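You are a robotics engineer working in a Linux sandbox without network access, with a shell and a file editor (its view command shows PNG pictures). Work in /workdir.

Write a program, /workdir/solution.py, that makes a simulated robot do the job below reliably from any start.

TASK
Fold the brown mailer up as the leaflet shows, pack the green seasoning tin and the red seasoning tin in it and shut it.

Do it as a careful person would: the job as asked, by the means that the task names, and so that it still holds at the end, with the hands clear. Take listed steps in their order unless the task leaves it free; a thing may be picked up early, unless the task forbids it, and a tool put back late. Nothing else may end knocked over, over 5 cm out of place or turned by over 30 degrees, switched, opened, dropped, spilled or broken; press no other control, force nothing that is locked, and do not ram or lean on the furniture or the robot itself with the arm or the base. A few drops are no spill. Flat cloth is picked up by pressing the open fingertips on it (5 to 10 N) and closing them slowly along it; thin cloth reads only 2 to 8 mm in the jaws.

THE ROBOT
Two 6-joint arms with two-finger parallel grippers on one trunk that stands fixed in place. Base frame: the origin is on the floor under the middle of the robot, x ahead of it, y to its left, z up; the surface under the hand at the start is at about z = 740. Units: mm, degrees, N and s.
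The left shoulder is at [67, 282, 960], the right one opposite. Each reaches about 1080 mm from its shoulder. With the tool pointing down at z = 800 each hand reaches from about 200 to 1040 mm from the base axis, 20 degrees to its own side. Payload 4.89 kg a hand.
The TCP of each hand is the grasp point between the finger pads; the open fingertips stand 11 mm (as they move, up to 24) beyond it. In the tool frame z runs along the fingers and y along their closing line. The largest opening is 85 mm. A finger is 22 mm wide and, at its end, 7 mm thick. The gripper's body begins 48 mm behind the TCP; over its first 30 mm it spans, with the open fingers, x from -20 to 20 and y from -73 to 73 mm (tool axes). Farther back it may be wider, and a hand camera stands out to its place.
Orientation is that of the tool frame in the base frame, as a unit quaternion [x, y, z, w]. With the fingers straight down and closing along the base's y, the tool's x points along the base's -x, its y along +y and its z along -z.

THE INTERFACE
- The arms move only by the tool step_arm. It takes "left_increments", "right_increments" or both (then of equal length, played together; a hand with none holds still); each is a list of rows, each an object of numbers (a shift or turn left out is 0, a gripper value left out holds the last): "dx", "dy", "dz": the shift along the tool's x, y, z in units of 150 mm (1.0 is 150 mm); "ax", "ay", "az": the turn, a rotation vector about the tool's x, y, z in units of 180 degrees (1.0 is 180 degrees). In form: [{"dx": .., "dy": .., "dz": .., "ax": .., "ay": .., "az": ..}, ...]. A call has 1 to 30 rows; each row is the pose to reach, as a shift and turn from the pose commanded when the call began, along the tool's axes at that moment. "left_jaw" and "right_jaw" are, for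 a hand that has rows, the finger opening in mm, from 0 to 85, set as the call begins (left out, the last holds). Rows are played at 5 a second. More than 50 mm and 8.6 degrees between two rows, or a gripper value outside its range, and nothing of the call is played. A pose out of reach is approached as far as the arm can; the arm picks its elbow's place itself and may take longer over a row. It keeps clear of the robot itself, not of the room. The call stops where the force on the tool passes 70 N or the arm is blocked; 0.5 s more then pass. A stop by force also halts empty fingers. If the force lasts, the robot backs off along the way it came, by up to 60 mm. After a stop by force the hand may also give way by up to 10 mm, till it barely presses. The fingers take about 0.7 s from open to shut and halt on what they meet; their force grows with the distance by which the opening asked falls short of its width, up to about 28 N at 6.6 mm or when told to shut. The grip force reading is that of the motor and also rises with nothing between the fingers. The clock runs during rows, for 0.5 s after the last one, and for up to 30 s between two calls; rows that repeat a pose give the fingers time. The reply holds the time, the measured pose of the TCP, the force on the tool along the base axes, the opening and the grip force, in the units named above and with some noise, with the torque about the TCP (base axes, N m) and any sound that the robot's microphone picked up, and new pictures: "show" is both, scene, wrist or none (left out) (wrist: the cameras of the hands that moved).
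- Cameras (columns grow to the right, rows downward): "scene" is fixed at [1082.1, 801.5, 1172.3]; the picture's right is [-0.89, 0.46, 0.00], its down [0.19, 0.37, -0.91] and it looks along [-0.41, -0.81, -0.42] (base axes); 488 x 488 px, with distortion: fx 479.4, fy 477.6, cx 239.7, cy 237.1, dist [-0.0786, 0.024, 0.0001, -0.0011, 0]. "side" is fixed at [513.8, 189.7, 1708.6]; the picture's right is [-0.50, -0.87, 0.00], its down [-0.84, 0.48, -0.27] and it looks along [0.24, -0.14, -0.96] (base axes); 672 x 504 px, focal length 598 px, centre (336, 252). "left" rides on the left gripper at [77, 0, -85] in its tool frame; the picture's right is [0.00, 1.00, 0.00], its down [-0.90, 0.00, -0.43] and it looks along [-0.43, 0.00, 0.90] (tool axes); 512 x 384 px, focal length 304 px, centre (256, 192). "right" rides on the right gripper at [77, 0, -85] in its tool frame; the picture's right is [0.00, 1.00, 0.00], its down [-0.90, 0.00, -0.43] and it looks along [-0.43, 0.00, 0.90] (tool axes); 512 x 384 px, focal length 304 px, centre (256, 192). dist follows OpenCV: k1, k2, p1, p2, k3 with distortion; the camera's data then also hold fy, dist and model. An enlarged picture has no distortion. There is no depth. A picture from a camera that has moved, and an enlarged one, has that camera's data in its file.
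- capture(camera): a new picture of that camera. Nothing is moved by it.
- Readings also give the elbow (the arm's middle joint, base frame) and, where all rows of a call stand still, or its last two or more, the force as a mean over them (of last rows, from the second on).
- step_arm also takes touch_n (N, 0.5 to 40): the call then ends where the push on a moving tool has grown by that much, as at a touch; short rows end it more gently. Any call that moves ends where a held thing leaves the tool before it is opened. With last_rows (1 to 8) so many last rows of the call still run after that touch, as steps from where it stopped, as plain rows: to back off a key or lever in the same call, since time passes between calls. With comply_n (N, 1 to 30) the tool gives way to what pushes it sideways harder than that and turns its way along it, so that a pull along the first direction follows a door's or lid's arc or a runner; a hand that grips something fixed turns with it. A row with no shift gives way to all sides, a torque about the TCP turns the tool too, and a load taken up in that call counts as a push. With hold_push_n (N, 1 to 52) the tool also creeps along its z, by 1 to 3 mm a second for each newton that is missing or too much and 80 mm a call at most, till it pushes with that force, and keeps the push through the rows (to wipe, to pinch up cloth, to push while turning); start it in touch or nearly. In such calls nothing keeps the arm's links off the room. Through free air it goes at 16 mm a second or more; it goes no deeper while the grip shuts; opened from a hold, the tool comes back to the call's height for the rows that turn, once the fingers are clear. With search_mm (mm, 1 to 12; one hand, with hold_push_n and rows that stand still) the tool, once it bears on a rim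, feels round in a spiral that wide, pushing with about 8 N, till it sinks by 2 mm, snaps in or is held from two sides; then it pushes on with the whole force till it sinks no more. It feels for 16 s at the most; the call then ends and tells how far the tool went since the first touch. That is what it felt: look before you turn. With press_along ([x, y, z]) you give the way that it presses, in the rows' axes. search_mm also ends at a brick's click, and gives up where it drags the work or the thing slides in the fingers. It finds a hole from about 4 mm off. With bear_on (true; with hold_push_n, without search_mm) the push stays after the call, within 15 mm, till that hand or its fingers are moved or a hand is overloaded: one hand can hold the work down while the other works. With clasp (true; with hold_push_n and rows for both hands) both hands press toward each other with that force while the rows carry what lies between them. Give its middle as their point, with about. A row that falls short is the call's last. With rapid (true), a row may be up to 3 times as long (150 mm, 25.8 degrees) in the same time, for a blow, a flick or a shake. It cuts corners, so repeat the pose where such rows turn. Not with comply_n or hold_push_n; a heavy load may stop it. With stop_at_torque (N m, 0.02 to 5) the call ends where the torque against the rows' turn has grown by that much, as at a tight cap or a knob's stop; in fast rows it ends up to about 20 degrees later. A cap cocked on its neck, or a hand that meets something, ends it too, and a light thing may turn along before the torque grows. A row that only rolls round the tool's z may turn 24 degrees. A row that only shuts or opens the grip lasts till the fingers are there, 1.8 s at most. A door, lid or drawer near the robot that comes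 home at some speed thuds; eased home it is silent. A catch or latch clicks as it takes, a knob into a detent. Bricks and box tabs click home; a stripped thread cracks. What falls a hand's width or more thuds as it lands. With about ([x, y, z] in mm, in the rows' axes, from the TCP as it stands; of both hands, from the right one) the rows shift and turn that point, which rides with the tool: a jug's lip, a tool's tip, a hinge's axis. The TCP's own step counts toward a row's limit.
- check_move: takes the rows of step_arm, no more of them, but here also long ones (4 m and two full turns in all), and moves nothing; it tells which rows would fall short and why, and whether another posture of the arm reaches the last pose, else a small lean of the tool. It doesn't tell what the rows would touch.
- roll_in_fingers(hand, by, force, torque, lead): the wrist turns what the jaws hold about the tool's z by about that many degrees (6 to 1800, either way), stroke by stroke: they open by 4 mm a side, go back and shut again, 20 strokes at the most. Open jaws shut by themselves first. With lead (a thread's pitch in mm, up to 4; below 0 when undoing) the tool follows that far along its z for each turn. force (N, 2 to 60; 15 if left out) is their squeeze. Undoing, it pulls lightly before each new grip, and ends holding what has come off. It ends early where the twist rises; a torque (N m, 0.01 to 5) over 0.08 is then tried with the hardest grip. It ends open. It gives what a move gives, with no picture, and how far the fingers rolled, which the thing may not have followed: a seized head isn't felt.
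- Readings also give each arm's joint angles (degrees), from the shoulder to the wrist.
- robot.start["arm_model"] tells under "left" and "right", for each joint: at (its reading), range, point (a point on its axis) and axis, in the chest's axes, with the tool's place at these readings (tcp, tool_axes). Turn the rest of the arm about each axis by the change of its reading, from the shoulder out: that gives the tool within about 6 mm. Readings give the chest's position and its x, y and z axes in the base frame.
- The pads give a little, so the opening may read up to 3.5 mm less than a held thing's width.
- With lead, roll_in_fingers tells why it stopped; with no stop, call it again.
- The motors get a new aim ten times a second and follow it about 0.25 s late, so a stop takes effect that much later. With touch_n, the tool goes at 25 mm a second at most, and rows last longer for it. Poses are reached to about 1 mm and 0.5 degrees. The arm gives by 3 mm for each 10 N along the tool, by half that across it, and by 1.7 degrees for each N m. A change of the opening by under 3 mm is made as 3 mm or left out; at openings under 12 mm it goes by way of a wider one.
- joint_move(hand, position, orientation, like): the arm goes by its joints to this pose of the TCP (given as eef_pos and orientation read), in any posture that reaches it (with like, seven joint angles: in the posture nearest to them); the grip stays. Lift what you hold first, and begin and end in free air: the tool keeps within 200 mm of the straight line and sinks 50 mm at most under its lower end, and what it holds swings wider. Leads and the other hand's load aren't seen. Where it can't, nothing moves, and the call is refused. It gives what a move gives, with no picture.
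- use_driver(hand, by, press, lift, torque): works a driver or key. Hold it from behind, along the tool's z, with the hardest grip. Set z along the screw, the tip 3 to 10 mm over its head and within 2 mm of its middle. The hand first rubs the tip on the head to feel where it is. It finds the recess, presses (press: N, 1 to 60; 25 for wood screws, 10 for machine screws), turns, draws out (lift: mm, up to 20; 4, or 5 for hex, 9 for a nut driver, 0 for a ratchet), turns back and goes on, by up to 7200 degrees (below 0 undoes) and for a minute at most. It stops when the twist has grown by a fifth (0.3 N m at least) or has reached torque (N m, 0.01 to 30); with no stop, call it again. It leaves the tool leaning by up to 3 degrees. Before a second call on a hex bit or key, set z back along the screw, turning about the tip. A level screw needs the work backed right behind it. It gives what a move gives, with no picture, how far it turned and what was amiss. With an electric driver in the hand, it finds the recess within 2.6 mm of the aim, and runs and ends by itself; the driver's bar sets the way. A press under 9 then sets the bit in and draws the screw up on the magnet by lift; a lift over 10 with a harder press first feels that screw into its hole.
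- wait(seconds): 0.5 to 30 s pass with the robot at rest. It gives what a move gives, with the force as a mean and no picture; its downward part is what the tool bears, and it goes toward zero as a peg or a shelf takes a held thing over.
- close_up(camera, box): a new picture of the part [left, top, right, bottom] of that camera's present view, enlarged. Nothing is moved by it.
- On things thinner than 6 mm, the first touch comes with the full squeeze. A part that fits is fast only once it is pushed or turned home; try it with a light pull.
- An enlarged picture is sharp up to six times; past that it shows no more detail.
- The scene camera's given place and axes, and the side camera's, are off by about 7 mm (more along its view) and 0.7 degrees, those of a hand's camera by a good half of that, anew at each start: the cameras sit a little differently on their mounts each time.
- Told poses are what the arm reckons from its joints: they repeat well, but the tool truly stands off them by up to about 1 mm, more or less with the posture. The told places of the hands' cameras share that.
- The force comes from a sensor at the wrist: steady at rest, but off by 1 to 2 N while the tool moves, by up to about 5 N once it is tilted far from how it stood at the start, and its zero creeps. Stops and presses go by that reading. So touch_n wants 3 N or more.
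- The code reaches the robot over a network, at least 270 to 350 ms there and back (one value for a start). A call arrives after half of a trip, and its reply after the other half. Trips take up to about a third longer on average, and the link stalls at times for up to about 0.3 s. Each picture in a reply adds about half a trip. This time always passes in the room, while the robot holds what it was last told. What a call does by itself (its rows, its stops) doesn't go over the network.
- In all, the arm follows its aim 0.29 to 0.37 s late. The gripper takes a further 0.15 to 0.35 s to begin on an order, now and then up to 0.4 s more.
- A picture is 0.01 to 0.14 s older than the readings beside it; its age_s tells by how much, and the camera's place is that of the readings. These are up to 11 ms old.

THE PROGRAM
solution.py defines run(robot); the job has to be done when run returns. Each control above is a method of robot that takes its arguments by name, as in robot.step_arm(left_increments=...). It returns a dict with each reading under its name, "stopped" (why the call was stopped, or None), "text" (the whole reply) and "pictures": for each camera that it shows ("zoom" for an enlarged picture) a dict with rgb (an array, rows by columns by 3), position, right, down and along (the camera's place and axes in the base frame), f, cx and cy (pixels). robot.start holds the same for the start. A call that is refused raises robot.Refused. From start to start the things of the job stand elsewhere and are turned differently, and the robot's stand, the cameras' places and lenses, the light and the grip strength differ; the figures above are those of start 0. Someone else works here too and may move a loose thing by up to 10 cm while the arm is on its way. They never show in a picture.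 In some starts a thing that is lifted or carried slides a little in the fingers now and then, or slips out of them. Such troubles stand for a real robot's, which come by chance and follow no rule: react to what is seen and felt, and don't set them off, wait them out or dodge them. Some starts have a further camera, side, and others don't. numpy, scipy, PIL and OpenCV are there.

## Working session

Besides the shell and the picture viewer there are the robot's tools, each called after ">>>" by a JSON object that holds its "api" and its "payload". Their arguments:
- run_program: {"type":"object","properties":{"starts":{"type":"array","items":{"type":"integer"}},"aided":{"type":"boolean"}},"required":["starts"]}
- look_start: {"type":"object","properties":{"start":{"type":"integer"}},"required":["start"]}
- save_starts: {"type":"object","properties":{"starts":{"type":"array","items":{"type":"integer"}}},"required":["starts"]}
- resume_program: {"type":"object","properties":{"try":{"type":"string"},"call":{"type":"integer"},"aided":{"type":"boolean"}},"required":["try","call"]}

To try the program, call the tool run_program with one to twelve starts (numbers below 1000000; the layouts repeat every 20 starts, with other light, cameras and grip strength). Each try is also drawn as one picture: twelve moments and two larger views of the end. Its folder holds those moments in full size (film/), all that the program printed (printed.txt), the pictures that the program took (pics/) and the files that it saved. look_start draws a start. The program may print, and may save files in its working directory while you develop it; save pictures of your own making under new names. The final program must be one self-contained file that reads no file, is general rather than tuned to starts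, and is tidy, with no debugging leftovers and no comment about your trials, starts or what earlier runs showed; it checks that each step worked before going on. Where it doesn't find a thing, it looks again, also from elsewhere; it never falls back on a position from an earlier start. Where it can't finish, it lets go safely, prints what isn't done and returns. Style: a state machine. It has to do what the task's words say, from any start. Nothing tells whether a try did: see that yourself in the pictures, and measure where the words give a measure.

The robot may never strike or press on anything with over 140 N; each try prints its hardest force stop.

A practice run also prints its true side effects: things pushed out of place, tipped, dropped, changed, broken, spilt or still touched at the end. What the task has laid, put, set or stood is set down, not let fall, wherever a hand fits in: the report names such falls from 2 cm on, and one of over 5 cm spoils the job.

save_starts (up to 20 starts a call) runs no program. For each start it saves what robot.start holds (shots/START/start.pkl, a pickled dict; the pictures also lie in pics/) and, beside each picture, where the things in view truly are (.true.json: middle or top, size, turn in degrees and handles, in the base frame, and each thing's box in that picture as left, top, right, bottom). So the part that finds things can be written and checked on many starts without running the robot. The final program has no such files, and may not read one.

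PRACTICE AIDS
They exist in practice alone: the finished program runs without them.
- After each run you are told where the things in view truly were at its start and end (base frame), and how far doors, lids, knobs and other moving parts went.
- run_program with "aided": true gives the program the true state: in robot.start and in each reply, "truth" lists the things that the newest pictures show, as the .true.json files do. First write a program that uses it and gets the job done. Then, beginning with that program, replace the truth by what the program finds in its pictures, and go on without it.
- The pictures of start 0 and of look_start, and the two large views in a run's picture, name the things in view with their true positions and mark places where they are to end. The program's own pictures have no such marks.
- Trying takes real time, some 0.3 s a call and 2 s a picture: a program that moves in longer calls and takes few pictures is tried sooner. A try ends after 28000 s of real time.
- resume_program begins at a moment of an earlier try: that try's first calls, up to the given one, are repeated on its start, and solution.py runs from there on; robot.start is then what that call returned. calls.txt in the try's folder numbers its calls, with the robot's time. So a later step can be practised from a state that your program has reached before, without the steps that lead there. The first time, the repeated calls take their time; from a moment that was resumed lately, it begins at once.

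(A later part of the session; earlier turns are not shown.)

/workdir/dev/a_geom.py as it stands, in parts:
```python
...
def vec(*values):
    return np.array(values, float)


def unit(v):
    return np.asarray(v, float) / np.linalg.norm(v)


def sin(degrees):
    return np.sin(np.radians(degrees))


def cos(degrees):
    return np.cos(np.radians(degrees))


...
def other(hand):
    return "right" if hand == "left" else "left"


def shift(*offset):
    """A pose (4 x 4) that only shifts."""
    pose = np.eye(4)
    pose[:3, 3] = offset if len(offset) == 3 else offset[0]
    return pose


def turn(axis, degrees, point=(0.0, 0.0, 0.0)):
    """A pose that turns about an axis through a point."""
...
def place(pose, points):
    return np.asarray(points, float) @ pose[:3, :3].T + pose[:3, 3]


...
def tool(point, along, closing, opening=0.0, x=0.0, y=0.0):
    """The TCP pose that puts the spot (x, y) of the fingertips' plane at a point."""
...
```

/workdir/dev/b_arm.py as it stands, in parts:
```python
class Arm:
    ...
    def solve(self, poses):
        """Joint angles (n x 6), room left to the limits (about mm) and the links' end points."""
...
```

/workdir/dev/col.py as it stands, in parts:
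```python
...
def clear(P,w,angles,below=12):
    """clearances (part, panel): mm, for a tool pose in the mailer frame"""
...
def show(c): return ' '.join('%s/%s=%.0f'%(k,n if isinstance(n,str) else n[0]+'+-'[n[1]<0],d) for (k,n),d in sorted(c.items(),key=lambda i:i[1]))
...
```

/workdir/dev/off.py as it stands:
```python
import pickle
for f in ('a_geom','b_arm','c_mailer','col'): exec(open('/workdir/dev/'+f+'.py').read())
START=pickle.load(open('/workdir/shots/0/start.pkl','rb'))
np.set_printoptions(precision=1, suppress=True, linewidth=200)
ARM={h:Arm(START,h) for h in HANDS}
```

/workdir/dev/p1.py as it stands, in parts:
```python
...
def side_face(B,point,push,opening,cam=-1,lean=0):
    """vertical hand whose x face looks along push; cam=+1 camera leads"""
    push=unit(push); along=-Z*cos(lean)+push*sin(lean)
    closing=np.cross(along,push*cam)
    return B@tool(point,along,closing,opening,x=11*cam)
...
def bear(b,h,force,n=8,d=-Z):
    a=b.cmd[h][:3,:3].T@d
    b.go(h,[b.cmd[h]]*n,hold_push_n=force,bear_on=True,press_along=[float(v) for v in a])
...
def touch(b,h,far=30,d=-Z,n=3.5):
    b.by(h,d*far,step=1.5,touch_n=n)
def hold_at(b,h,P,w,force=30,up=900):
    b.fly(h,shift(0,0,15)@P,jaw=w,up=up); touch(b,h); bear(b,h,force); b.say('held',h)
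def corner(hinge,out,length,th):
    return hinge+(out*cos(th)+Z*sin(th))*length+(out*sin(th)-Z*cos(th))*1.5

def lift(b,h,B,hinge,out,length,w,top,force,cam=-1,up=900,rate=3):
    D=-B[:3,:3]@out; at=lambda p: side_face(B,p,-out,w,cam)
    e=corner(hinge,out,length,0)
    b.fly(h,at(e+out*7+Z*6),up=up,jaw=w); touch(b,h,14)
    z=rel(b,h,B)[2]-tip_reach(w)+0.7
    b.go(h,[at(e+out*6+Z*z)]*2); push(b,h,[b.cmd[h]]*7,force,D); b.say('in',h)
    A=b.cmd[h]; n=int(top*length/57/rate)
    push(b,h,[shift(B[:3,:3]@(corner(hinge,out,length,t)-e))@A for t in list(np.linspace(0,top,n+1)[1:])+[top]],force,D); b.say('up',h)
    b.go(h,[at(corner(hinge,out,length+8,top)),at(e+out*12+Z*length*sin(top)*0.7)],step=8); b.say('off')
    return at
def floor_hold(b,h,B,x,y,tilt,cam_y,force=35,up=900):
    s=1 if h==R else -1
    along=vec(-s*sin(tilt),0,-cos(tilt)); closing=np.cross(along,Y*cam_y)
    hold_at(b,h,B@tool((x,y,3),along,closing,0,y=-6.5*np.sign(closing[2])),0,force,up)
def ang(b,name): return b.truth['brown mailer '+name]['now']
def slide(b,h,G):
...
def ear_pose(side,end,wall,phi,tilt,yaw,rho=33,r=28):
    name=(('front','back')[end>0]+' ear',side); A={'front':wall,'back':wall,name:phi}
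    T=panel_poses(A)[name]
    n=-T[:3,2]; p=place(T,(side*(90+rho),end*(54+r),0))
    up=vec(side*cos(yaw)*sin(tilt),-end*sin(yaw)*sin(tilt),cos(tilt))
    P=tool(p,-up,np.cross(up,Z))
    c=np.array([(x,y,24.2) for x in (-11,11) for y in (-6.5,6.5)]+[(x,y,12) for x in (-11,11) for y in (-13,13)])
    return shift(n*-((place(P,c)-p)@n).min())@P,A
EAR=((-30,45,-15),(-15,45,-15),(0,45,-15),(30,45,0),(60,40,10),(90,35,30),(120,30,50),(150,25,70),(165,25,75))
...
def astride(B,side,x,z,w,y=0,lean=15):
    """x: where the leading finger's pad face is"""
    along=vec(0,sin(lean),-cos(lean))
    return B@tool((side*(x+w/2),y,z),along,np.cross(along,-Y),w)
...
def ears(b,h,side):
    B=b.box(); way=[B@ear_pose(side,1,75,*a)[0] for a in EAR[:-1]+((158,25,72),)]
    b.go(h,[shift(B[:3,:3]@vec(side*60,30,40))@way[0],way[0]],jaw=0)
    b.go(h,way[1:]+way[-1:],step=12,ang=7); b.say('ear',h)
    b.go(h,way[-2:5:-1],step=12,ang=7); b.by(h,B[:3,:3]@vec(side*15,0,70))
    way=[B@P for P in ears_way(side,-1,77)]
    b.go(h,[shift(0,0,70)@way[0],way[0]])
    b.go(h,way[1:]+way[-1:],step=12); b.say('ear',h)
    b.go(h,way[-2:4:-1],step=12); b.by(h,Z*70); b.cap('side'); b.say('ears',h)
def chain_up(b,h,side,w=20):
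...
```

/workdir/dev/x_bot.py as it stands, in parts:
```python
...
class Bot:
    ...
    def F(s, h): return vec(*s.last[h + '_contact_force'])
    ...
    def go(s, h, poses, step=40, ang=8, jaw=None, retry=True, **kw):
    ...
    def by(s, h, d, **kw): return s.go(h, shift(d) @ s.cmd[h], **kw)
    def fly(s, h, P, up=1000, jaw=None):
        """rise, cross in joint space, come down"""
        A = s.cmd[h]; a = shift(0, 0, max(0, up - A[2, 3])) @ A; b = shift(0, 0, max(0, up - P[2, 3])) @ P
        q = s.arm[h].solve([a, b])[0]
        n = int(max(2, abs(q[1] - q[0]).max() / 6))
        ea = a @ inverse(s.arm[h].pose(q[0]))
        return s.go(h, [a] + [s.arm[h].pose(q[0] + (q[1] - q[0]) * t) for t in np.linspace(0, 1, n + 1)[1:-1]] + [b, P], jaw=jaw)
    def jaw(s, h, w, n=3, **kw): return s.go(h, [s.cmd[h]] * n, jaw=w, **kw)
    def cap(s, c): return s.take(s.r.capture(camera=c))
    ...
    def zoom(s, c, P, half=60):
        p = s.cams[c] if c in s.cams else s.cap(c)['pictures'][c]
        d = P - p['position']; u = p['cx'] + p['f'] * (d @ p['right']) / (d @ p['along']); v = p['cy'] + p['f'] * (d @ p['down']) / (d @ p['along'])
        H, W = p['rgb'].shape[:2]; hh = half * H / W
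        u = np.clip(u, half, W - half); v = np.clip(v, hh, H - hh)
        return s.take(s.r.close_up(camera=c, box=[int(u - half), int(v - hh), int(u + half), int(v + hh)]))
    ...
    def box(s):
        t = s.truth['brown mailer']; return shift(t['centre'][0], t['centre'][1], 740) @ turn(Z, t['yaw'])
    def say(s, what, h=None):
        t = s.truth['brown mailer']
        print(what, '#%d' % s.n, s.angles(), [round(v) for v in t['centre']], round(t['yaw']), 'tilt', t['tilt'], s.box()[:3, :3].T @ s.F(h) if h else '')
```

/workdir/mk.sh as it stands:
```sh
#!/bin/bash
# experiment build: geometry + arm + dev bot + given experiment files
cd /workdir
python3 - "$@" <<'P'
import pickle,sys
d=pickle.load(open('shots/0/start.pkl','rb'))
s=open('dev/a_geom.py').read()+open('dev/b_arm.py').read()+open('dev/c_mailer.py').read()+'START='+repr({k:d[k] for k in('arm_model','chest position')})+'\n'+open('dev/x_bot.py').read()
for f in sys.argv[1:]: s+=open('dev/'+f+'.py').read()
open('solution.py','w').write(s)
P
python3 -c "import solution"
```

```bash
cd /workdir && cat > dev/p2.py <<'E'
def retreat(b,h,far=120):
    b.quiet=True; b.go(h,[shift(0,0,4)@b.cmd[h],shift(0,0,15)@b.cmd[h]@shift(0,0,-far)]); b.quiet=False
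def wall_hold(b,h,B):
    s=1 if h==R else -1
    P=B@tool((152*s,0,3),(-s*sin(55),0,-cos(55)),Y*s,70,x=-11)
    b.fly(h,shift(0,0,8)@P,jaw=70,up=800); touch(b,h); bear(b,h,32)
def firsts(b,h):
    o=other(h); s=1 if o==R else -1; B=b.box()
    b.fly(h,side_face(B,(0,-130,120),Y,20),up=850,jaw=20)
    floor_hold(b,o,B,45*s,25,50,1,up=850); B=b.box()
    lift(b,h,B,vec(35*s,-54,1.5),-Y,63,20,42,16,up=800)
    retreat(b,o,150); b.fly(h,side_face(B,(0,280,120),-Y,20),up=900)
    floor_hold(b,o,B,35*s,160,50,-1,up=800); B=b.box()
    lift(b,h,B,vec(20*s,221.5,1.5),Y,56,20,42,16,up=800); retreat(b,o,100)
def overfold(b,h,at,low,name):
    for k,(peak,n) in enumerate(((163,2),(163,2),(163,2))):
        b.go(h,[at(t) for t in list(np.linspace(low+10,peak,8))+[peak]*n],step=12); b.say('over',h)
        b.quiet=True; b.go(h,[at(t) for t in np.linspace(150,low,7)]+[at(low,12)],step=12); b.quiet=False; b.cap('side'); b.say('free')
        if ang(b,name)>88: break
def back(b,h):
    o=other(h); s=1 if o==R else -1; wall_hold(b,o,b.box()); B=b.box(); x=30*s
    at=lambda y,z,lean: side_face(B,(x,y,z),-Y,20,-1,lean)
    st=lambda t,r,lean: at(54+r*cos(t),1.5+r*sin(t),lean)
    b.go(h,[at(284,22,0),at(281,10,20)])
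    b.go(h,[at(273,10,20),at(270,14,25),at(265,20,30)]+[st(t,205,30) for t in (8,12,16,20)],step=5)
    b.go(h,[st(t,200,30) for t in (25,35,45)]+[st(t,196,min(30,125-t) if t<125 else 0) for t in range(55,141,10)],step=20); b.say('135',h)
    b.go(h,[st(t,196,min(30,125-t) if t<125 else 0) for t in range(125,54,-10)],step=25); b.cap('side'); b.say('off',h)
    w=lambda t,d=0: side_face(B,corner(vec(x,54,1.5),Y,50,t)+Y*d,-Y,20,-1,np.clip((135-t)*0.75,0,50))
    b.go(h,[w(62,90),w(62,8)])
    overfold(b,h,w,72,'back wall')
    b.go(h,[w(72,70),shift(0,0,150)@w(72,90)])
def front2(b,h):
    o=other(h); s=1 if o==R else -1; B=b.box(); x=30*s
    at=lambda y,z,lean: side_face(B,(x,-y,z),Y,20,-1,lean)
    b.fly(h,at(126,20,0),up=980)
    b.go(h,[at(122,8,15)]); b.go(h,[at(112,9,18),at(107,14,22),at(98,22,25),at(88,32,25)],step=5); b.say('in',h)
    w=lambda t,d=0: side_face(B,corner(vec(x,-54,1.5),-Y,50,t)-Y*d,Y,20,-1,np.clip((115-t)*0.5,10,25))
    b.go(h,[w(50),w(60),w(72)]); overfold(b,h,w,72,'front wall'); b.by(h,Z*80)
E
cat > dev/e26.py <<'E'
def run(robot):
    b=Bot(robot); b.cap('side')
    slide(b,L,shift(545,-120,740)@turn(Z,-135)); b.by(L,Z*100+Y*150+X*100)
    firsts(b,R); back(b,R); front2(b,R); b.zoom('side',b.box()[:3,3]+Z*30,110)
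E
sed -i "s/push(b,h,\[b.cmd\[h\]\]\*7,force,D); b.say('in',h)/push(b,h,[b.cmd[h]]*7,force,D)/; s/; b.say('up',h)$//; s/; b.say('held',h)$//" dev/p1.py; ./mk.sh p1 p2 e26
```

```text
(no output)
```

>>> {"api": "resume_program", "payload": {"try": "023_start11", "call": 14, "aided": true}}

```text
start 11: the program ran to its end; ended at 234 s after 71 calls; force stops 0; side effects: tin board was pushed out of place; gift box left side is still touched; picture: runs/034_start11/film.png
truly, at the start (base frame, mm): brown mailer middle [760.0, 51.0, 741.0], turned -156.0 degrees; seasoning tin middle [537.0, -138.0, 756.0], turned -166.0 degrees; brown mailer inside top [762.0, 47.0, 743.0], turned -156.0 degrees; seasoning tin middle [562.0, -235.0, 756.0], turned -166.0 degrees; brown mailer front wall middle [726.0, 129.0, 741.0], turned to 0.0 degrees (shut 90.0, open 0.0); prep board middle [550.0, -187.0, 743.0], turned -166.0 degrees; brown mailer left front ear middle [831.0, 173.0, 741.0], turned to -0.0 degrees (shut 90.0, open 0.0); brown mailer right front ear middle [622.0, 83.0, 741.0], turned to -0.0 degrees (shut 90.0, open 0.0); brown mailer left outer wall middle [875.0, 101.0, 741.0], turned to -0.0 degrees (shut 90.0, open 0.0); brown mailer right lid wing middle [731.0, -147.0, 741.0], turned to 0.0 degrees (shut 90.0, open 0.0); brown mailer right outer wall middle [645.0, 1.0, 741.0], turned to -0.0 degrees (shut 90.0, open 0.0); brown mailer left wall top middle [907.0, 115.0, 741.0], turned to 0.0 degrees (shut 90.0, open 0.0); brown mailer right wall top middle [613.0, -13.0, 741.0], turned to 0.0 degrees (shut 90.0, open 0.0); brown mailer right back ear middle [689.0, -72.0, 741.0], turned to 0.0 degrees (shut 90.0, open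 0.0); brown mailer left inner wall middle [938.0, 128.0, 741.0], turned to 0.0 degrees (shut 90.0, open 0.0); brown mailer right inner wall middle [582.0, -27.0, 741.0], turned to 0.0 degrees (shut 90.0, open 0.0)
truly, at the end (base frame, mm): brown mailer middle [553.0, -114.0, 742.0], turned -135.0 degrees; seasoning tin middle [693.0, -543.0, 756.0], turned -165.0 degrees; brown mailer inside top [555.0, -117.0, 743.0], turned -135.0 degrees; seasoning tin middle [718.0, -640.0, 756.0], turned -165.0 degrees; brown mailer left wall top middle [665.0, 0.0, 742.0], turned to 1.3 degrees (shut 90.0, open 0.0); brown mailer left outer wall middle [640.0, -25.0, 741.0], turned to -0.1 degrees (shut 90.0, open 0.0); brown mailer left inner wall middle [689.0, 24.0, 742.0], turned to -0.0 degrees (shut 90.0, open 0.0); brown mailer left back ear middle [676.0, -76.0, 771.0], turned to -9.7 degrees (shut 90.0, open 0.0); brown mailer left front ear middle [589.0, 10.0, 771.0], turned to -9.8 degrees (shut 90.0, open 0.0); brown mailer front wall middle [512.0, -74.0, 773.0], turned to 84.7 degrees (shut 90.0, open 0.0); brown mailer left lid wing middle [674.0, -86.0, 857.0], turned to 0.1 degrees (shut 90.0, open 0.0); brown mailer back wall middle [594.0, -154.0, 773.0], turned to 83.3 degrees (shut 90.0, open 0.0); brown mailer lid middle [600.0, -160.0, 856.0], turned to 1.4 degrees (shut 90.0, open 0.0); brown mailer tuck flap middle [598.0, -159.0, 935.0], turned to 19.7 degrees (shut 90.0, open 0.0); brown mailer right front ear middle [430.0, -152.0, 771.0], turned to -9.7 degrees (shut 90.0, open 0.0); brown mailer right lid wing middle [526.0, -235.0, 857.0], turned to 0.0 degrees (shut 90.0, open 0.0)
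truly, parts that move: brown mailer front wall turns from 90 (shut) to 0 (open) degrees: 0 at the start, 0 to 147.8 on the way, 84.7 at the end; brown mailer left front ear turns from 90 (shut) to 0 (open) degrees: -0 at the start, -22.3 to 0.1 on the way, -9.8 at the end; brown mailer right front ear turns from 90 (shut) to 0 (open) degrees: -0 at the start, -22 to 0.1 on the way, -9.7 at the end; brown mailer left outer wall turns from 90 (shut) to 0 (open) degrees: -0 at the start, -0.1 to 0.7 on the way, -0.1 at the end; brown mailer right lid wing turns from 90 (shut) to 0 (open) degrees: 0 at the start, 0 to 0 on the way, 0 at the end; brown mailer right outer wall turns from 90 (shut) to 0 (open) degrees: -0 at the start, -0 to 0.1 on the way, -0 at the end; brown mailer left wall top turns from 90 (shut) to 0 (open) degrees: 0 at the start, 0 to 1.3 on the way, 1.3 at the end; brown mailer right wall top turns from 90 (shut) to 0 (open) degrees: 0 at the start, 0 to 0.1 on the way, 0 at the end
slid #6  [543, -115, 742] -136 tilt 0 
off #18 frwa=18 [547, -118, 741] -136 tilt 0 
off #30 frwa=18 tufl=18 [548, -115, 742] -136 tilt 0 
?? room left -14.0 [ 19.7  84.2   0.   56.7  46.7 -37.4]
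?? room left -0.0 [ 21.2  87.    0.   61.3  46.6 -34.9]
135 #37 bawa=125 frwa=18 Lbaea=-3 li=9 tufl=24 [550, -113, 742] -135 tilt 0 [-1.1  0.9  0.6]
off #39 bawa=58 frwa=18 tufl=20 [550, -113, 742] -135 tilt 0 [-1.1  1.5  0.6]
over #41 bawa=146 frwa=18 Lbaea=-18 Rbaea=-16 tufl=20 [550, -113, 741] -135 tilt 0 [ 3.7 15.9 26.4]
free #44 bawa=74 frwa=18 Lbaea=-8 Rbaea=-8 tufl=20 [550, -113, 742] -135 tilt 0 
over #45 bawa=147 frwa=18 Lbaea=-21 Rbaea=-20 tufl=20 [550, -113, 741] -135 tilt 0 [ 3.5 13.7 26.8]
free #47 bawa=80 frwa=18 Lbaea=-9 Rbaea=-9 tufl=20 [550, -113, 742] -135 tilt 0 
over #48 bawa=147 frwa=18 Lbaea=-21 Rbaea=-21 tufl=20 [550, -113, 741] -135 tilt 0 [ 3.  14.6 25. ]
free #51 bawa=83 frwa=18 Lbaea=-10 Rbaea=-10 tufl=20 [550, -113, 742] -135 tilt 0 
in #56 bawa=83 frwa=46 Lbaea=-10 [552, -114, 742] -135 tilt 0 [ 2.1 -6.9  0.5]
over #58 bawa=83 frwa=146 Lbaea=-10 Lfrea=-19 Rbaea=-10 Rfrea=-17 [552, -114, 741] -135 tilt 0 [  4.3 -15.9  26. ]
free #61 bawa=83 frwa=77 Lbaea=-10 Lfrea=-8 Rfrea=-8 tufl=20 [552, -114, 742] -135 tilt 0 
over #62 bawa=83 frwa=148 Lbaea=-10 Lfrea=-22 Rbaea=-10 Rfrea=-21 [552, -114, 741] -135 tilt 0 [  2.6 -14.6  23.8]
free #65 bawa=83 frwa=82 Lbaea=-10 Lfrea=-9 Rfrea=-9 tufl=20 [553, -114, 742] -135 tilt 0 
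over #66 bawa=83 frwa=148 Lbaea=-10 Lfrea=-22 Rbaea=-10 Rfrea=-22 [553, -114, 741] -135 tilt 0 [  3.2 -14.6  25.2]
free #69 bawa=83 frwa=85 Lbaea=-10 Lfrea=-10 Rfrea=-10 tufl=20 [553, -114, 742] -135 tilt 0
```

```bash
cd /workdir
cat >> dev/p2.py <<'E'
def walls_up(b,h,side):
    B=b.box()
    f=lambda y: side_face(B,(55*side,y,40),Y,0,-1,15)
    b.go(h,[shift(0,0,60)@f(-85),f(-85)]); b.go(h,[f(-52),f(-52),f(-70),f(-80)],step=8); b.by(h,Z*70); b.say('front',h)
    up=vec(side*cos(35)*sin(45),sin(35)*sin(45),cos(45)); f=lambda y: B@tool((78*side,y,35),-up,np.cross(up,Z))
    b.go(h,[shift(B[:3,:3]@vec(side*90,-50,40))@f(95),shift(B[:3,:3]@vec(side*80,0,20))@f(95),f(90)]); b.go(h,[f(63),f(63)],step=8); b.say('back',h); b.go(h,[f(85)],step=8)
    b.by(h,B[:3,:3]@vec(side*90,10,30)); b.cap('side'); b.say('walls',h)
def roll(b,h,side):
    B=b.box()
    b.go(h,[astride(B,side,90,104,20)],step=10,jaw=20); b.say('twist',h)
    b.go(h,[astride(B,side,68,95,20)],step=10)
    b.go(h,[astride(B,side,62,88,50)],step=10,jaw=50); b.say('open',h)
    for x,z,w in ((55,78,50),(54,66,50),(58,54,44),(64,42,36),(72,32,26)):
        b.go(h,[astride(B,side,x,z,w)]*2,step=6,jaw=w); b.say('%d %d'%(x,z),h)
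        if b.F(h)[2]>25: return
    r=b.go(h,[astride(B,side,90,28,0)]*7,step=6,jaw=0); b.say('shut',h); print(b.last[h+'_grip_width'],b.last[h+'_grasp_force'])
    b.jaw(h,40); b.quiet=True; b.by(h,Z*100); b.quiet=False; b.cap('side'); b.say('free'); b.zoom('side',B[:3,3]+Z*30,100)
E
cat > dev/e27.py <<'E'
def run(robot):
    b=Bot(robot); b.cap('side'); B=b.box()
    retreat(b,L,100); floor_hold(b,L,B,-45,0,38,-1,up=880)
    b.go(R,B@shift(150,0,130)@ear_pose(1,1,83,*EAR[0])[0]@np.eye(4)@shift(0,0,0) if 0 else B@shift(70,-100,100)@ear_pose(1,1,83,*EAR[0])[0])
    ears(b,R,1); walls_up(b,R,1); chain_up(b,R,1); roll(b,R,1)
E
sed -i "s/ear_pose(side,1,75,/ear_pose(side,1,80,/; s/ears_way(side,-1,77)/ears_way(side,-1,80)/" dev/p1.py; ./mk.sh p1 p2 e27; tail -3 runs/034_start11/calls.txt
```

```text
83 231.8 s capture
84 233.5 s step_arm
85 233.8 s close_up
```

>>> {"api": "resume_program", "payload": {"try": "034_start11", "call": 84, "aided": true}}

```text
start 11: the program ran to its end; ended at 344 s after 46 calls; force stops 0; side effects: tin board was pushed out of place; gift box is still touched; picture: runs/035_start11/film.png
truly, at the start (base frame, mm): brown mailer middle [760.0, 51.0, 741.0], turned -156.0 degrees; seasoning tin middle [537.0, -138.0, 756.0], turned -166.0 degrees; brown mailer inside top [762.0, 47.0, 743.0], turned -156.0 degrees; seasoning tin middle [562.0, -235.0, 756.0], turned -166.0 degrees; brown mailer front wall middle [726.0, 129.0, 741.0], turned to 0.0 degrees (shut 90.0, open 0.0); prep board middle [550.0, -187.0, 743.0], turned -166.0 degrees; brown mailer left front ear middle [831.0, 173.0, 741.0], turned to -0.0 degrees (shut 90.0, open 0.0); brown mailer right front ear middle [622.0, 83.0, 741.0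], turned to -0.0 degrees (shut 90.0, open 0.0); brown mailer left outer wall middle [875.0, 101.0, 741.0], turned to -0.0 degrees (shut 90.0, open 0.0); brown mailer right lid wing middle [731.0, -147.0, 741.0], turned to 0.0 degrees (shut 90.0, open 0.0); brown mailer right outer wall middle [645.0, 1.0, 741.0], turned to -0.0 degrees (shut 90.0, open 0.0); brown mailer left wall top middle [907.0, 115.0, 741.0], turned to 0.0 degrees (shut 90.0, open 0.0); brown mailer right wall top middle [613.0, -13.0, 741.0], turned to 0.0 degrees (shut 90.0, open 0.0); brown mailer right back ear middle [689.0, -72.0, 741.0], turned to 0.0 degrees (shut 90.0, open 0.0); brown mailer left inner wall middle [938.0, 128.0, 741.0], turned to 0.0 degrees (shut 90.0, open 0.0); brown mailer right inner wall middle [582.0, -27.0, 741.0], turned to 0.0 degrees (shut 90.0, open 0.0)
truly, at the end (base frame, mm): brown mailer middle [561.0, -114.0, 741.0], turned -130.0 degrees; seasoning tin middle [693.0, -543.0, 756.0], turned -165.0 degrees; brown mailer inside top [564.0, -117.0, 743.0], turned -130.0 degrees; seasoning tin middle [718.0, -640.0, 756.0], turned -165.0 degrees; brown mailer left outer wall middle [642.0, -19.0, 742.0], turned to 0.5 degrees (shut 90.0, open 0.0); brown mailer back wall middle [605.0, -152.0, 773.0], turned to 83.0 degrees (shut 90.0, open 0.0); brown mailer front wall middle [518.0, -77.0, 773.0], turned to 84.1 degrees (shut 90.0, open 0.0); brown mailer right lid wing middle [546.0, -239.0, 856.0], turned to 0.5 degrees (shut 90.0, open 0.0); brown mailer left back ear middle [682.0, -68.0, 771.0], turned to -9.7 degrees (shut 90.0, open 0.0); brown mailer left front ear middle [588.0, 12.0, 771.0], turned to -9.8 degrees (shut 90.0, open 0.0);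 brown mailer left wall top middle [665.0, 7.0, 742.0], turned to 1.1 degrees (shut 90.0, open 0.0); brown mailer lid middle [614.0, -159.0, 856.0], turned to -1.0 degrees (shut 90.0, open 0.0); brown mailer right back ear middle [526.0, -209.0, 774.0], turned to 77.2 degrees (shut 90.0, open 0.0); brown mailer tuck flap middle [615.0, -160.0, 935.0], turned to 19.7 degrees (shut 90.0, open 0.0); brown mailer left lid wing middle [682.0, -79.0, 856.0], turned to -1.1 degrees (shut 90.0, open 0.0); brown mailer right front ear middle [445.0, -165.0, 772.0], turned to 2.5 degrees (shut 90.0, open 0.0)
truly, parts that move: brown mailer front wall turns from 90 (shut) to 0 (open) degrees: 0 at the start, 0 to 147.8 on the way, 84.1 at the end; brown mailer left front ear turns from 90 (shut) to 0 (open) degrees: -0 at the start, -22.3 to 0.1 on the way, -9.8 at the end; brown mailer right front ear turns from 90 (shut) to 0 (open) degrees: -0 at the start, -22 to 2.6 on the way, 2.5 at the end; brown mailer left outer wall turns from 90 (shut) to 0 (open) degrees: -0 at the start, -0.1 to 0.7 on the way, 0.5 at the end; brown mailer right lid wing turns from 90 (shut) to 0 (open) degrees: 0 at the start, 0 to 0.5 on the way, 0.5 at the end; brown mailer right outer wall turns from 90 (shut) to 0 (open) degrees: -0 at the start, -0 to 2.9 on the way, 0.1 at the end; brown mailer left wall top turns from 90 (shut) to 0 (open) degrees: 0 at the start, 0 to 1.3 on the way, 1.1 at the end; brown mailer right wall top turns from 90 (shut) to 0 (open) degrees: 0 at the start, 0 to 52.2 on the way, 25.2 at the end
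ear #9 bawa=72 frwa=85 Lbaea=-10 Lfrea=-10 Rbaea=152 Rfrea=-10 [554, -111, 741] -135 tilt 0 [ 1.6 -1.3 -0.3]
ear #13 bawa=72 frwa=115 Lbaea=-10 Lfrea=-10 Rbaea=80 [561, -114, 741] -131 tilt 0 [ 0.9 -0.6  1.2]
ears #16 bawa=72 frwa=85 Lbaea=-10 Lfrea=-10 Rbaea=80 Rfrea=2 [561, -114, 741] -131 tilt 0 [ 0.5  0.3 -0.6]
front #19 bawa=72 frwa=85 Lbaea=-10 Lfrea=-10 Rbaea=80 Rfrea=2 [561, -114, 741] -131 tilt 0 [ 0.1 -0.7 -0.5]
back #21 bawa=89 frwa=85 Lbaea=-10 Lfrea=-10 Lliwi=-7 li=-3 Rbaea=80 [561, -114, 741] -131 tilt 0 [0.7 7.7 1.4]
walls #24 bawa=83 frwa=85 Lbaea=-10 Lfrea=-10 Rbaea=80 [561, -114, 741] -131 tilt 0 [-0.6  1.5  0.2]
off #30 bawa=83 frwa=85 Lbaea=-10 Lfrea=-10 Rinwa=3 Rwato=10 [561, -114, 741] -131 tilt 0 
85 #33 bawa=83 frwa=84 Lbaea=-10 Lfrea=-10 Rbaea=79 Rfrea=3 [561, -114, 741] -131 tilt 0 [-0.1  0.2  0. ]
twist #34 bawa=83 frwa=84 Lbaea=-10 Lfrea=-10 Rbaea=79 Rfrea=3 [561, -114, 741] -131 tilt 0 [ 0.2 -0.2  0.3]
open #36 bawa=83 frwa=84 Lbaea=-10 Lfrea=-10 Rbaea=79 Rfrea=3 [561, -114, 741] -131 tilt 0 [-0.5 -0.8  0.4]
55 78 #37 bawa=83 frwa=84 Lbaea=-10 Lfrea=-10 Rbaea=79 Rfrea=3 Rwato=25 [561, -114, 741] -131 tilt 0 [ 0.2 -1.   0.2]
54 66 #38 bawa=83 frwa=84 Lbaea=-10 Lfrea=-10 Rbaea=79 Rfrea=3 Rwato=25 [561, -114, 741] -131 tilt 0 [ 0.1 -0.3  0.3]
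58 54 #39 bawa=83 frwa=84 Lbaea=-10 Lfrea=-10 Rbaea=79 Rfrea=3 Rwato=25 [561, -114, 741] -131 tilt 0 [ 0.2 -0.8  0.4]
64 42 #40 bawa=83 frwa=84 Lbaea=-10 Lfrea=-10 Rbaea=79 Rfrea=3 Rinwa=4 Rwato=25 [561, -114, 741] -131 tilt 0 [ 0.3 -0.2  0.1]
72 32 #41 bawa=84 frwa=84 Lbaea=-10 Lfrea=-10 Rbaea=80 Rfrea=3 Rinwa=4 Rwato=25 [561, -114, 741] -131 tilt 0 [ 0.7 -5.6  4.9]
shut #42 bawa=83 frwa=84 Lbaea=-10 Lfrea=-10 Rbaea=90 Rfrea=2 Rinwa=4 Rwato=25 [561, -114, 741] -130 tilt 0 [-0.1 -4.1  2.4]
0.0 15.1
free #45 bawa=83 frwa=84 Lbaea=-10 Lfrea=-10 Rbaea=77 Rfrea=2 tufl=20 [561, -114, 741] -130 tilt 0
```

```bash
cd /workdir && cat >> dev/p2.py <<'E'
EARS={1:((-35,42,-45,14),(-15,42,-45,14),(5,42,-38,14),(30,40,-20,15),(60,37,5,18),(90,33,30,23),(120,28,50,27),(145,25,68,29),(160,25,72,29)),
      -1:((-35,30,-80,14),(-15,30,-80,14),(5,30,-70,14),(30,30,-50,15),(60,28,-25,18),(90,25,0,23),(120,23,15,28),(145,22,20,30),(163,22,22,30))}
def ear_way(side,end,wall=83): return [ear_pose(side,end,wall,phi,tilt,yaw,36 if phi<70 else 33,r)[0] for phi,tilt,yaw,r in EARS[end]]
def ears(b,h,side):
    B=b.box(); way=[B@P for P in ear_way(side,1)]
    b.go(h,[shift(B[:3,:3]@vec(side*70,-110,90))@way[0],shift(B[:3,:3]@vec(side*70,10,50))@way[0],way[0]],jaw=0)
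    b.go(h,way[1:]+way[-1:],step=12,ang=7); b.say('ear',h)
    b.go(h,way[-2:5:-1]+[shift(B[:3,:3]@vec(side*15,0,60))@way[6]],step=15,ang=8)
    way=[B@P for P in ear_way(side,-1)]
    b.go(h,[shift(0,0,80)@way[3],shift(0,0,70)@way[0],way[0]])
    b.go(h,way[1:]+way[-1:],step=12,ang=7); b.say('ear',h)
    b.go(h,way[-2:5:-1]+[shift(B[:3,:3]@vec(side*15,0,60))@way[6]],step=15); b.cap('side'); b.say('ears',h)
def chain_up(b,h,side,w=20):
    B=b.box(); o=X*side
    lift(b,h,B,vec(160*side,0,1.5),o,63.5,w,50,12,cam=-1,up=850); B=b.box()
    at=lambda x,z,lean=0: side_face(B,(x*side,0,z),-o,w,-1,lean)
    b.go(h,[at(231,20),at(229,4)])
    b.go(h,[at(213,5)]+[at(93.3+122*cos(t),122*sin(t)-26) for t in (18,22,27,33)],step=5); b.say('33',h)
    b.go(h,[at(93.3+122*cos(t),122*sin(t)-26) for t in (40,50,60,70,80)],step=12); b.say('80',h)
E
cat > tmp/t1.py <<'E'
exec(open('/workdir/dev/off.py').read()); exec(open('/workdir/dev/p1.py').read()); exec(open('/workdir/dev/p2.py').read())
B=shift(553,-114,740)@turn(Z,-135)
for end in (1,-1):
  for P,e in zip(ear_way(1,end),EARS[end]):
    A={'front':83,'back':83,'lid':2,'tuck':20,('back ear',1):80,('front ear',1):-10}; A[('front ear','back ear')[end>0],1]=e[0]
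    print(e[0],place(P,(0,0,24.2)),show(clear(P,0,A,9)),ARM['right'].solve(B@P)[1],ARM['right'].solve(B@P)[0][0,5].round())
E
python3 tmp/t1.py; grep -n "" runs/035_start11/calls.txt | sed -n '86,92p'
```

```text
-35 [110.4  89.1  11.3] finger/back ear+=-0 finger/table=4 link/back ear+=7 [88.6] -113.0
-15 [121.   79.   12.5] finger/back ear+=-0 finger/table=5 [85.6] -114.0
5 [127.   65.4  14.2] finger/back ear+=-0 finger/table=7 [70.3] -106.0
30 [127.6  49.   17.2] finger/back ear+=0 finger/outer+=7 [45.2] -80.0
60 [119.1  31.6  22.4] finger/back ear+=0 [32.6] -41.0
90 [102.7  24.   28.3] finger/back ear+=0 [43.6] -6.0
120 [84.3 22.7 32.5] finger/back ear+=0 [64.2] 20.0
145 [69.9 28.9 33.8] finger/back ear+=0 [83.4] 41.0
160 [62.8 36.  32.9] finger/back ear+=0 [89.3] 45.0
-35 [111.1 -88.1  11.4] finger/front ear+=-0 finger/table=6 [74.8] 71.0
-15 [121.3 -77.9  12.7] finger/front ear+=0 finger/table=7 [70.] 70.0
5 [127.  -65.4  14.2] finger/front ear+=0 finger/table=9 [58.7] 55.0
30 [127.4 -48.7  17.3] finger/front ear+=0 finger/outer+=9 [43.6] 27.0
60 [118.4 -31.2  22.4] finger/front ear+=0 [37.6] -6.0
90 [101.5 -24.   28.3] finger/front ear+=0 [47.9] -36.0
120 [ 84.5 -22.8  33.5] finger/front ear+=0 [61.9] -52.0
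145 [ 70.5 -28.2  34.9] finger/front ear+=0 [69.9] -55.0
163 [ 62.3 -35.5  34. ] finger/front ear+=-0 finger/front=9 [72.9] -56.0
86:86 235.6 s step_arm
87:87 236.9 s step_arm
88:88 242.9 s step_arm
89:89 246.6 s step_arm
90:90 249.3 s step_arm
91:91 253.1 s step_arm
92:92 255.5 s step_arm
```

```bash
cd /workdir && sed -i 's/,14),/,17),/g; s/,15),(60/,17),(60/g; s/,18),(90/,19),(90/g' dev/p2.py && cat > dev/e28.py <<'E'
def run(robot):
    b=Bot(robot); b.cap('side')
    ears(b,R,1); walls_up(b,R,1); chain_up(b,R,1); roll(b,R,1)
E
./mk.sh p1 p2 e28
```

```text
(no output)
```

>>> {"api": "resume_program", "payload": {"try": "035_start11", "call": 90, "aided": true}}

```text
start 11: the program ran to its end; ended at 333 s after 31 calls; force stops 0; side effects: tin board was pushed out of place; gift box is still touched; gift box right roll is still touched; gift box right inner is still touched; picture: runs/036_start11/film.png
truly, at the start (base frame, mm): brown mailer middle [760.0, 51.0, 741.0], turned -156.0 degrees; seasoning tin middle [537.0, -138.0, 756.0], turned -166.0 degrees; brown mailer inside top [762.0, 47.0, 743.0], turned -156.0 degrees; seasoning tin middle [562.0, -235.0, 756.0], turned -166.0 degrees; brown mailer front wall middle [726.0, 129.0, 741.0], turned to 0.0 degrees (shut 90.0, open 0.0); prep board middle [550.0, -187.0, 743.0], turned -166.0 degrees; brown mailer left front ear middle [831.0, 173.0, 741.0], turned to -0.0 degrees (shut 90.0, open 0.0); brown mailer right front ear middle [622.0, 83.0, 741.0], turned to -0.0 degrees (shut 90.0, open 0.0); brown mailer left outer wall middle [875.0, 101.0, 741.0], turned to -0.0 degrees (shut 90.0, open 0.0); brown mailer right lid wing middle [731.0, -147.0, 741.0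], turned to 0.0 degrees (shut 90.0, open 0.0); brown mailer right outer wall middle [645.0, 1.0, 741.0], turned to -0.0 degrees (shut 90.0, open 0.0); brown mailer left wall top middle [907.0, 115.0, 741.0], turned to 0.0 degrees (shut 90.0, open 0.0); brown mailer right wall top middle [613.0, -13.0, 741.0], turned to 0.0 degrees (shut 90.0, open 0.0); brown mailer right back ear middle [689.0, -72.0, 741.0], turned to 0.0 degrees (shut 90.0, open 0.0); brown mailer left inner wall middle [938.0, 128.0, 741.0], turned to 0.0 degrees (shut 90.0, open 0.0); brown mailer right inner wall middle [582.0, -27.0, 741.0], turned to 0.0 degrees (shut 90.0, open 0.0)
truly, at the end (base frame, mm): brown mailer middle [559.0, -108.0, 741.0], turned -135.0 degrees; seasoning tin middle [693.0, -543.0, 756.0], turned -165.0 degrees; brown mailer inside top [561.0, -111.0, 743.0], turned -135.0 degrees; seasoning tin middle [718.0, -640.0, 756.0], turned -165.0 degrees; brown mailer right inner wall middle [513.0, -154.0, 804.0], turned to 30.1 degrees (shut 90.0, open 0.0); brown mailer right wall top middle [488.0, -177.0, 805.0], turned to 73.0 degrees (shut 90.0, open 0.0); brown mailer right outer wall middle [489.0, -177.0, 773.0], turned to 82.4 degrees (shut 90.0, open 0.0); brown mailer right front ear middle [469.0, -147.0, 775.0], turned to 87.7 degrees (shut 90.0, open 0.0); brown mailer right back ear middle [521.0, -197.0, 776.0], turned to 93.3 degrees (shut 90.0, open 0.0); brown mailer left outer wall middle [648.0, -20.0, 742.0], turned to 0.0 degrees (shut 90.0, open 0.0); brown mailer back wall middle [601.0, -151.0, 773.0], turned to 78.2 degrees (shut 90.0, open 0.0); brown mailer front wall middle [517.0, -66.0, 772.0], turned to 80.9 degrees (shut 90.0,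 open 0.0); brown mailer left back ear middle [684.0, -74.0, 770.0], turned to -9.7 degrees (shut 90.0, open 0.0); brown mailer left front ear middle [595.0, 16.0, 771.0], turned to -9.8 degrees (shut 90.0, open 0.0); brown mailer right lid wing middle [539.0, -238.0, 855.0], turned to 0.6 degrees (shut 90.0, open 0.0); brown mailer left wall top middle [673.0, 4.0, 742.0], turned to 1.0 degrees (shut 90.0, open 0.0)
truly, parts that move: brown mailer front wall turns from 90 (shut) to 0 (open) degrees: 0 at the start, 0 to 84.9 on the way, 80.9 at the end; brown mailer left front ear turns from 90 (shut) to 0 (open) degrees: -0 at the start, -9.8 to -0 on the way, -9.8 at the end; brown mailer right front ear turns from 90 (shut) to 0 (open) degrees: -0 at the start, -9.7 to 152.6 on the way, 87.7 at the end; brown mailer left outer wall turns from 90 (shut) to 0 (open) degrees: -0 at the start, -0.1 to -0 on the way, 0 at the end; brown mailer right lid wing turns from 90 (shut) to 0 (open) degrees: 0 at the start, 0 to 0.6 on the way, 0.6 at the end; brown mailer right outer wall turns from 90 (shut) to 0 (open) degrees: -0 at the start, -0 to 82.4 on the way, 82.4 at the end; brown mailer left wall top turns from 90 (shut) to 0 (open) degrees: 0 at the start, 0 to 1.3 on the way, 1 at the end; brown mailer right wall top turns from 90 (shut) to 0 (open) degrees: 0 at the start, 0 to 78.1 on the way, 73 at the end
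ear #3 bawa=71 frwa=85 Lbaea=-10 Lfrea=-10 Rbaea=149 Rfrea=-10 [554, -111, 741] -135 tilt 0 [ 1.8 -1.6  0. ]
ear #6 bawa=71 frwa=74 Lbaea=-10 Lfrea=-10 Rbaea=78 Rfrea=153 [554, -111, 741] -135 tilt 0 [0.6 1.5 0. ]
ears #8 bawa=71 frwa=73 Lbaea=-10 Lfrea=-10 Rbaea=78 Rfrea=80 [554, -111, 741] -135 tilt 0 [ 0.   1.  -0.1]
front #11 bawa=71 frwa=85 Lbaea=-10 Lfrea=-10 Rbaea=78 Rfrea=80 [554, -111, 741] -135 tilt 0 [ 0.1 -0.3 -0.2]
back #13 bawa=90 frwa=85 Lbaea=-10 Lfrea=-10 li=-2 Rbaea=78 Rfrea=80 [554, -112, 741] -135 tilt 0 [-1.3  6.1 -0.1]
walls #16 bawa=83 frwa=85 Lbaea=-10 Lfrea=-10 Rbaea=78 [554, -112, 741] -135 tilt 0 [-0.3  1.3 -0.2]
off #22 bawa=83 frwa=85 Lbaea=-10 Lfrea=-10 Rwato=11 [555, -111, 741] -135 tilt 0 
33 #24 bawa=83 frwa=85 Lbaea=-10 Lfrea=-10 Rbaea=78 Rfrea=80 Rinwa=16 Rwato=36 [559, -108, 741] -135 tilt 0 [2.8 0.1 0.9]
80 #25 bawa=83 frwa=84 Lbaea=-10 Lfrea=-10 Rbaea=78 Rfrea=80 Rinwa=16 Rouwa=43 Rwato=58 [559, -108, 741] -135 tilt 0 [ 0.8 -0.8  1.3]
twist #26 bawa=79 frwa=82 Lbaea=-10 Lfrea=-10 Rbaea=82 Rfrea=84 Rinwa=12 Rouwa=64 Rwato=57 [559, -108, 741] -135 tilt 0 [ 1.6 -1.1  0.4]
open #28 bawa=78 frwa=81 Lbaea=-10 Lfrea=-10 Rbaea=85 Rfrea=86 Rinwa=12 Rouwa=76 Rwato=71 [559, -108, 741] -135 tilt 0 [ 0.6 -0.1  1.1]
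55 78 #29 bawa=78 frwa=81 Lbaea=-10 Lfrea=-10 Rbaea=86 Rfrea=87 Rinwa=13 Rouwa=78 Rwato=78 [559, -108, 741] -135 tilt 0 [0.5 0.2 1.3]
54 66 #30 bawa=78 frwa=81 Lbaea=-10 Lfrea=-10 Rbaea=87 Rfrea=87 Rinwa=26 Rouwa=80 Rwato=76 [559, -108, 741] -135 tilt 0 [-0.5 -1.3  4.5]
58 54 #31 bawa=78 frwa=81 Lbaea=-10 Lfrea=-10 Rbaea=92 Rfrea=88 Rinwa=30 Rouwa=82 Rwato=73 [559, -108, 741] -135 tilt 0 [ 2.8  0.1 29.4]
```

```bash
cd /workdir
cat >> dev/p2.py <<'E'
def chain_up(b,h,side,w=20):
    B=b.box(); o=X*side
    lift(b,h,B,vec(160*side,0,1.5),o,63.5,w,60,12,cam=-1,up=850); B=b.box()
    at=lambda x,z,lean=0: side_face(B,(x*side,0,z),-o,w,-1,lean)
    b.go(h,[at(231,20,10),at(228,7.5,15)])
    b.go(h,[at(215,7.5,15)]+[at(93.3+120*cos(t)-7,120*sin(t)-24,18) for t in (18,22,27,33)],step=5); b.say('33',h)
    b.go(h,[at(93.3+120*cos(t)-7,120*sin(t)-24,18) for t in (40,50,60,70,78)],step=12); b.say('78',h)
def straddle(B,side,lead,w,tilt,lean=8):
    """lead: (x,z) of the leading pad's tip"""
    along=unit(vec(-side*sin(tilt),sin(lean)*cos(tilt),-cos(tilt)*cos(lean))); c=unit(np.cross(along,-Y))
    return B@tool(vec(side*lead[0],0,lead[1])+c*np.sign(c[0])*side*w/2,along,c,w)
def roll(b,h,side):
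    B=b.box(); S=lambda *a: straddle(B,side,*a)
    b.go(h,[S((104,96),20,25)],step=10,jaw=20); b.say('twist',h)
    b.go(h,[S((80,92),20,30)],step=10)
    b.go(h,[S((66,90),60,30)]*2,step=10,jaw=60); b.say('open',h)
    for x,z,w,t in ((43,80,60,30),(40,68,60,22),(46,52,50,12),(58,38,37,5),(72,30,23,0)):
        b.go(h,[S((x,z),w,t)]*2,step=6,ang=4,jaw=w); b.say('%d %d'%(x,z),h)
        if b.F(h)[2]>25: return
    r=b.go(h,[S((90,28),0,0)]*7,step=6,jaw=0); b.say('shut',h); print(b.last[h+'_grip_width'],b.last[h+'_grasp_force'])
    b.jaw(h,40); b.quiet=True; b.by(h,Z*100); b.quiet=False; b.cap('side'); b.say('free'); b.zoom('side',B[:3,3]+Z*30,100)
E
cat > dev/e29.py <<'E'
def run(robot):
    b=Bot(robot); b.cap('side')
    chain_up(b,R,1); roll(b,R,1)
E
./mk.sh p1 p2 e29
```

```text
(no output)
```

>>> {"api": "resume_program", "payload": {"try": "036_start11", "call": 106, "aided": true}}

```text
start 11: the program ran to its end; ended at 349 s after 25 calls; force stops 0; side effects: tin board was pushed out of place; gift box is still touched; picture: runs/037_start11/film.png
truly, at the start (base frame, mm): brown mailer middle [760.0, 51.0, 741.0], turned -156.0 degrees; seasoning tin middle [537.0, -138.0, 756.0], turned -166.0 degrees; brown mailer inside top [762.0, 47.0, 743.0], turned -156.0 degrees; seasoning tin middle [562.0, -235.0, 756.0], turned -166.0 degrees; brown mailer front wall middle [726.0, 129.0, 741.0], turned to 0.0 degrees (shut 90.0, open 0.0); prep board middle [550.0, -187.0, 743.0], turned -166.0 degrees; brown mailer left front ear middle [831.0, 173.0, 741.0], turned to -0.0 degrees (shut 90.0, open 0.0); brown mailer right front ear middle [622.0, 83.0, 741.0], turned to -0.0 degrees (shut 90.0, open 0.0); brown mailer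 left outer wall middle [875.0, 101.0, 741.0], turned to -0.0 degrees (shut 90.0, open 0.0); brown mailer right lid wing middle [731.0, -147.0, 741.0], turned to 0.0 degrees (shut 90.0, open 0.0); brown mailer right outer wall middle [645.0, 1.0, 741.0], turned to -0.0 degrees (shut 90.0, open 0.0); brown mailer left wall top middle [907.0, 115.0, 741.0], turned to 0.0 degrees (shut 90.0, open 0.0); brown mailer right wall top middle [613.0, -13.0, 741.0], turned to 0.0 degrees (shut 90.0, open 0.0); brown mailer right back ear middle [689.0, -72.0, 741.0], turned to 0.0 degrees (shut 90.0, open 0.0); brown mailer left inner wall middle [938.0, 128.0, 741.0], turned to 0.0 degrees (shut 90.0, open 0.0); brown mailer right inner wall middle [582.0, -27.0, 741.0], turned to 0.0 degrees (shut 90.0, open 0.0)
truly, at the end (base frame, mm): brown mailer middle [557.0, -110.0, 741.0], turned -135.0 degrees; seasoning tin middle [693.0, -543.0, 756.0], turned -165.0 degrees; brown mailer inside top [560.0, -112.0, 743.0], turned -135.0 degrees; seasoning tin middle [718.0, -640.0, 756.0], turned -165.0 degrees; brown mailer left outer wall middle [646.0, -22.0, 742.0], turned to 0.0 degrees (shut 90.0, open 0.0); brown mailer back wall middle [599.0, -152.0, 773.0], turned to 80.8 degrees (shut 90.0, open 0.0); brown mailer front wall middle [516.0, -68.0, 772.0], turned to 81.7 degrees (shut 90.0, open 0.0); brown mailer right inner wall middle [483.0, -183.0, 812.0], turned to 59.4 degrees (shut 90.0, open 0.0); brown mailer right lid wing middle [534.0, -236.0, 856.0], turned to 0.6 degrees (shut 90.0, open 0.0); brown mailer left back ear middle [682.0, -75.0, 771.0], turned to -9.7 degrees (shut 90.0, open 0.0); brown mailer left front ear middle [594.0, 14.0, 771.0],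 turned to -9.8 degrees (shut 90.0, open 0.0); brown mailer right wall top middle [463.0, -203.0, 794.0], turned to 40.7 degrees (shut 90.0, open 0.0); brown mailer left wall top middle [671.0, 3.0, 742.0], turned to 1.1 degrees (shut 90.0, open 0.0); brown mailer right front ear middle [466.0, -151.0, 775.0], turned to 80.1 degrees (shut 90.0, open 0.0); brown mailer right back ear middle [515.0, -201.0, 775.0], turned to 79.4 degrees (shut 90.0, open 0.0); brown mailer lid middle [609.0, -162.0, 855.0], turned to -1.3 degrees (shut 90.0, open 0.0)
truly, parts that move: brown mailer front wall turns from 90 (shut) to 0 (open) degrees: 0 at the start, 0 to 84.9 on the way, 81.7 at the end; brown mailer left front ear turns from 90 (shut) to 0 (open) degrees: -0 at the start, -9.8 to -0 on the way, -9.8 at the end; brown mailer right front ear turns from 90 (shut) to 0 (open) degrees: -0 at the start, -9.7 to 152.6 on the way, 80.1 at the end; brown mailer left outer wall turns from 90 (shut) to 0 (open) degrees: -0 at the start, -0 to -0 on the way, 0 at the end; brown mailer right lid wing turns from 90 (shut) to 0 (open) degrees: 0 at the start, 0 to 0.6 on the way, 0.6 at the end; brown mailer right outer wall turns from 90 (shut) to 0 (open) degrees: -0 at the start, -0 to 91.5 on the way, 88.5 at the end; brown mailer left wall top turns from 90 (shut) to 0 (open) degrees: 0 at the start, 0 to 1.3 on the way, 1.1 at the end; brown mailer right wall top turns from 90 (shut) to 0 (open) degrees: 0 at the start, 0 to 74.8 on the way, 40.7 at the end
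off #7 bawa=83 frwa=85 Lbaea=-10 Lfrea=-10 Rinwa=2 Rwato=16 [555, -111, 741] -135 tilt 0 
33 #9 bawa=83 frwa=85 Lbaea=-10 Lfrea=-10 Rbaea=78 Rfrea=80 Rinwa=10 Rouwa=12 Rwato=31 [557, -109, 741] -135 tilt 0 [ 0.5  0.1 -0.4]
78 #10 bawa=80 frwa=82 Lbaea=-10 Lfrea=-10 Rbaea=82 Rfrea=83 Rinwa=13 Rouwa=60 Rwato=39 [557, -109, 741] -135 tilt 0 [1.3 0.4 0.7]
twist #11 bawa=79 frwa=82 Lbaea=-10 Lfrea=-10 Rbaea=86 Rfrea=86 Rinwa=8 Rouwa=76 Rwato=27 [557, -109, 741] -135 tilt 0 [1.3 0.8 0.1]
open #13 bawa=79 frwa=82 Lbaea=-10 Lfrea=-10 Rbaea=96 Rfrea=98 Rinwa=12 Rouwa=91 Rwato=40 [557, -109, 741] -135 tilt 0 [2.1 0.4 0.7]
43 80 #14 bawa=79 frwa=82 Lbaea=-10 Lfrea=-10 Rbaea=96 Rfrea=98 Rinwa=14 Rouwa=91 Rwato=61 [557, -110, 741] -135 tilt 0 [1.8 0.6 0.7]
40 68 #15 bawa=79 frwa=82 Lbaea=-10 Lfrea=-10 Rbaea=96 Rfrea=95 Rinwa=21 Rouwa=91 Rwato=68 [557, -110, 741] -135 tilt 0 [1.8 1.1 1.6]
!! 16 right ['stopped in row 4 (right hand): the held thing left the tool; the commanded pose is now the measured one']
46 52 #17 bawa=80 frwa=81 Lbaea=-10 Lfrea=-10 Rbaea=97 Rfrea=93 Rinwa=36 Rouwa=90 Rwato=75 [557, -110, 741] -135 tilt 0 [-0.1  0.1  1.8]
!! 18 right ['stopped in row 3 (right hand): the held thing left the tool; the commanded pose is now the measured one']
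58 38 #19 bawa=80 frwa=82 Lbaea=-10 Lfrea=-10 Rbaea=94 Rfrea=92 Rinwa=62 Rouwa=90 Rwato=73 [557, -110, 741] -135 tilt 0 [ 0.3 -1.7  1.8]
72 30 #20 bawa=80 frwa=82 Lbaea=-10 Lfrea=-10 Rbaea=90 Rfrea=89 Rinwa=87 Rouwa=89 Rwato=71 [557, -110, 741] -135 tilt 0 [0.4 0.1 4. ]
shut #21 bawa=80 frwa=82 Lbaea=-10 Lfrea=-10 Rbaea=90 Rfrea=90 Rinwa=111 Rouwa=90 Rwato=69 [557, -110, 741] -135 tilt 0 [ 2.2 -1.3  6. ]
9.1 19.2
free #24 bawa=81 frwa=82 Lbaea=-10 Lfrea=-10 Rbaea=79 Rfrea=80 Rinwa=59 Rwato=41 [557, -110, 741] -135 tilt 0
```

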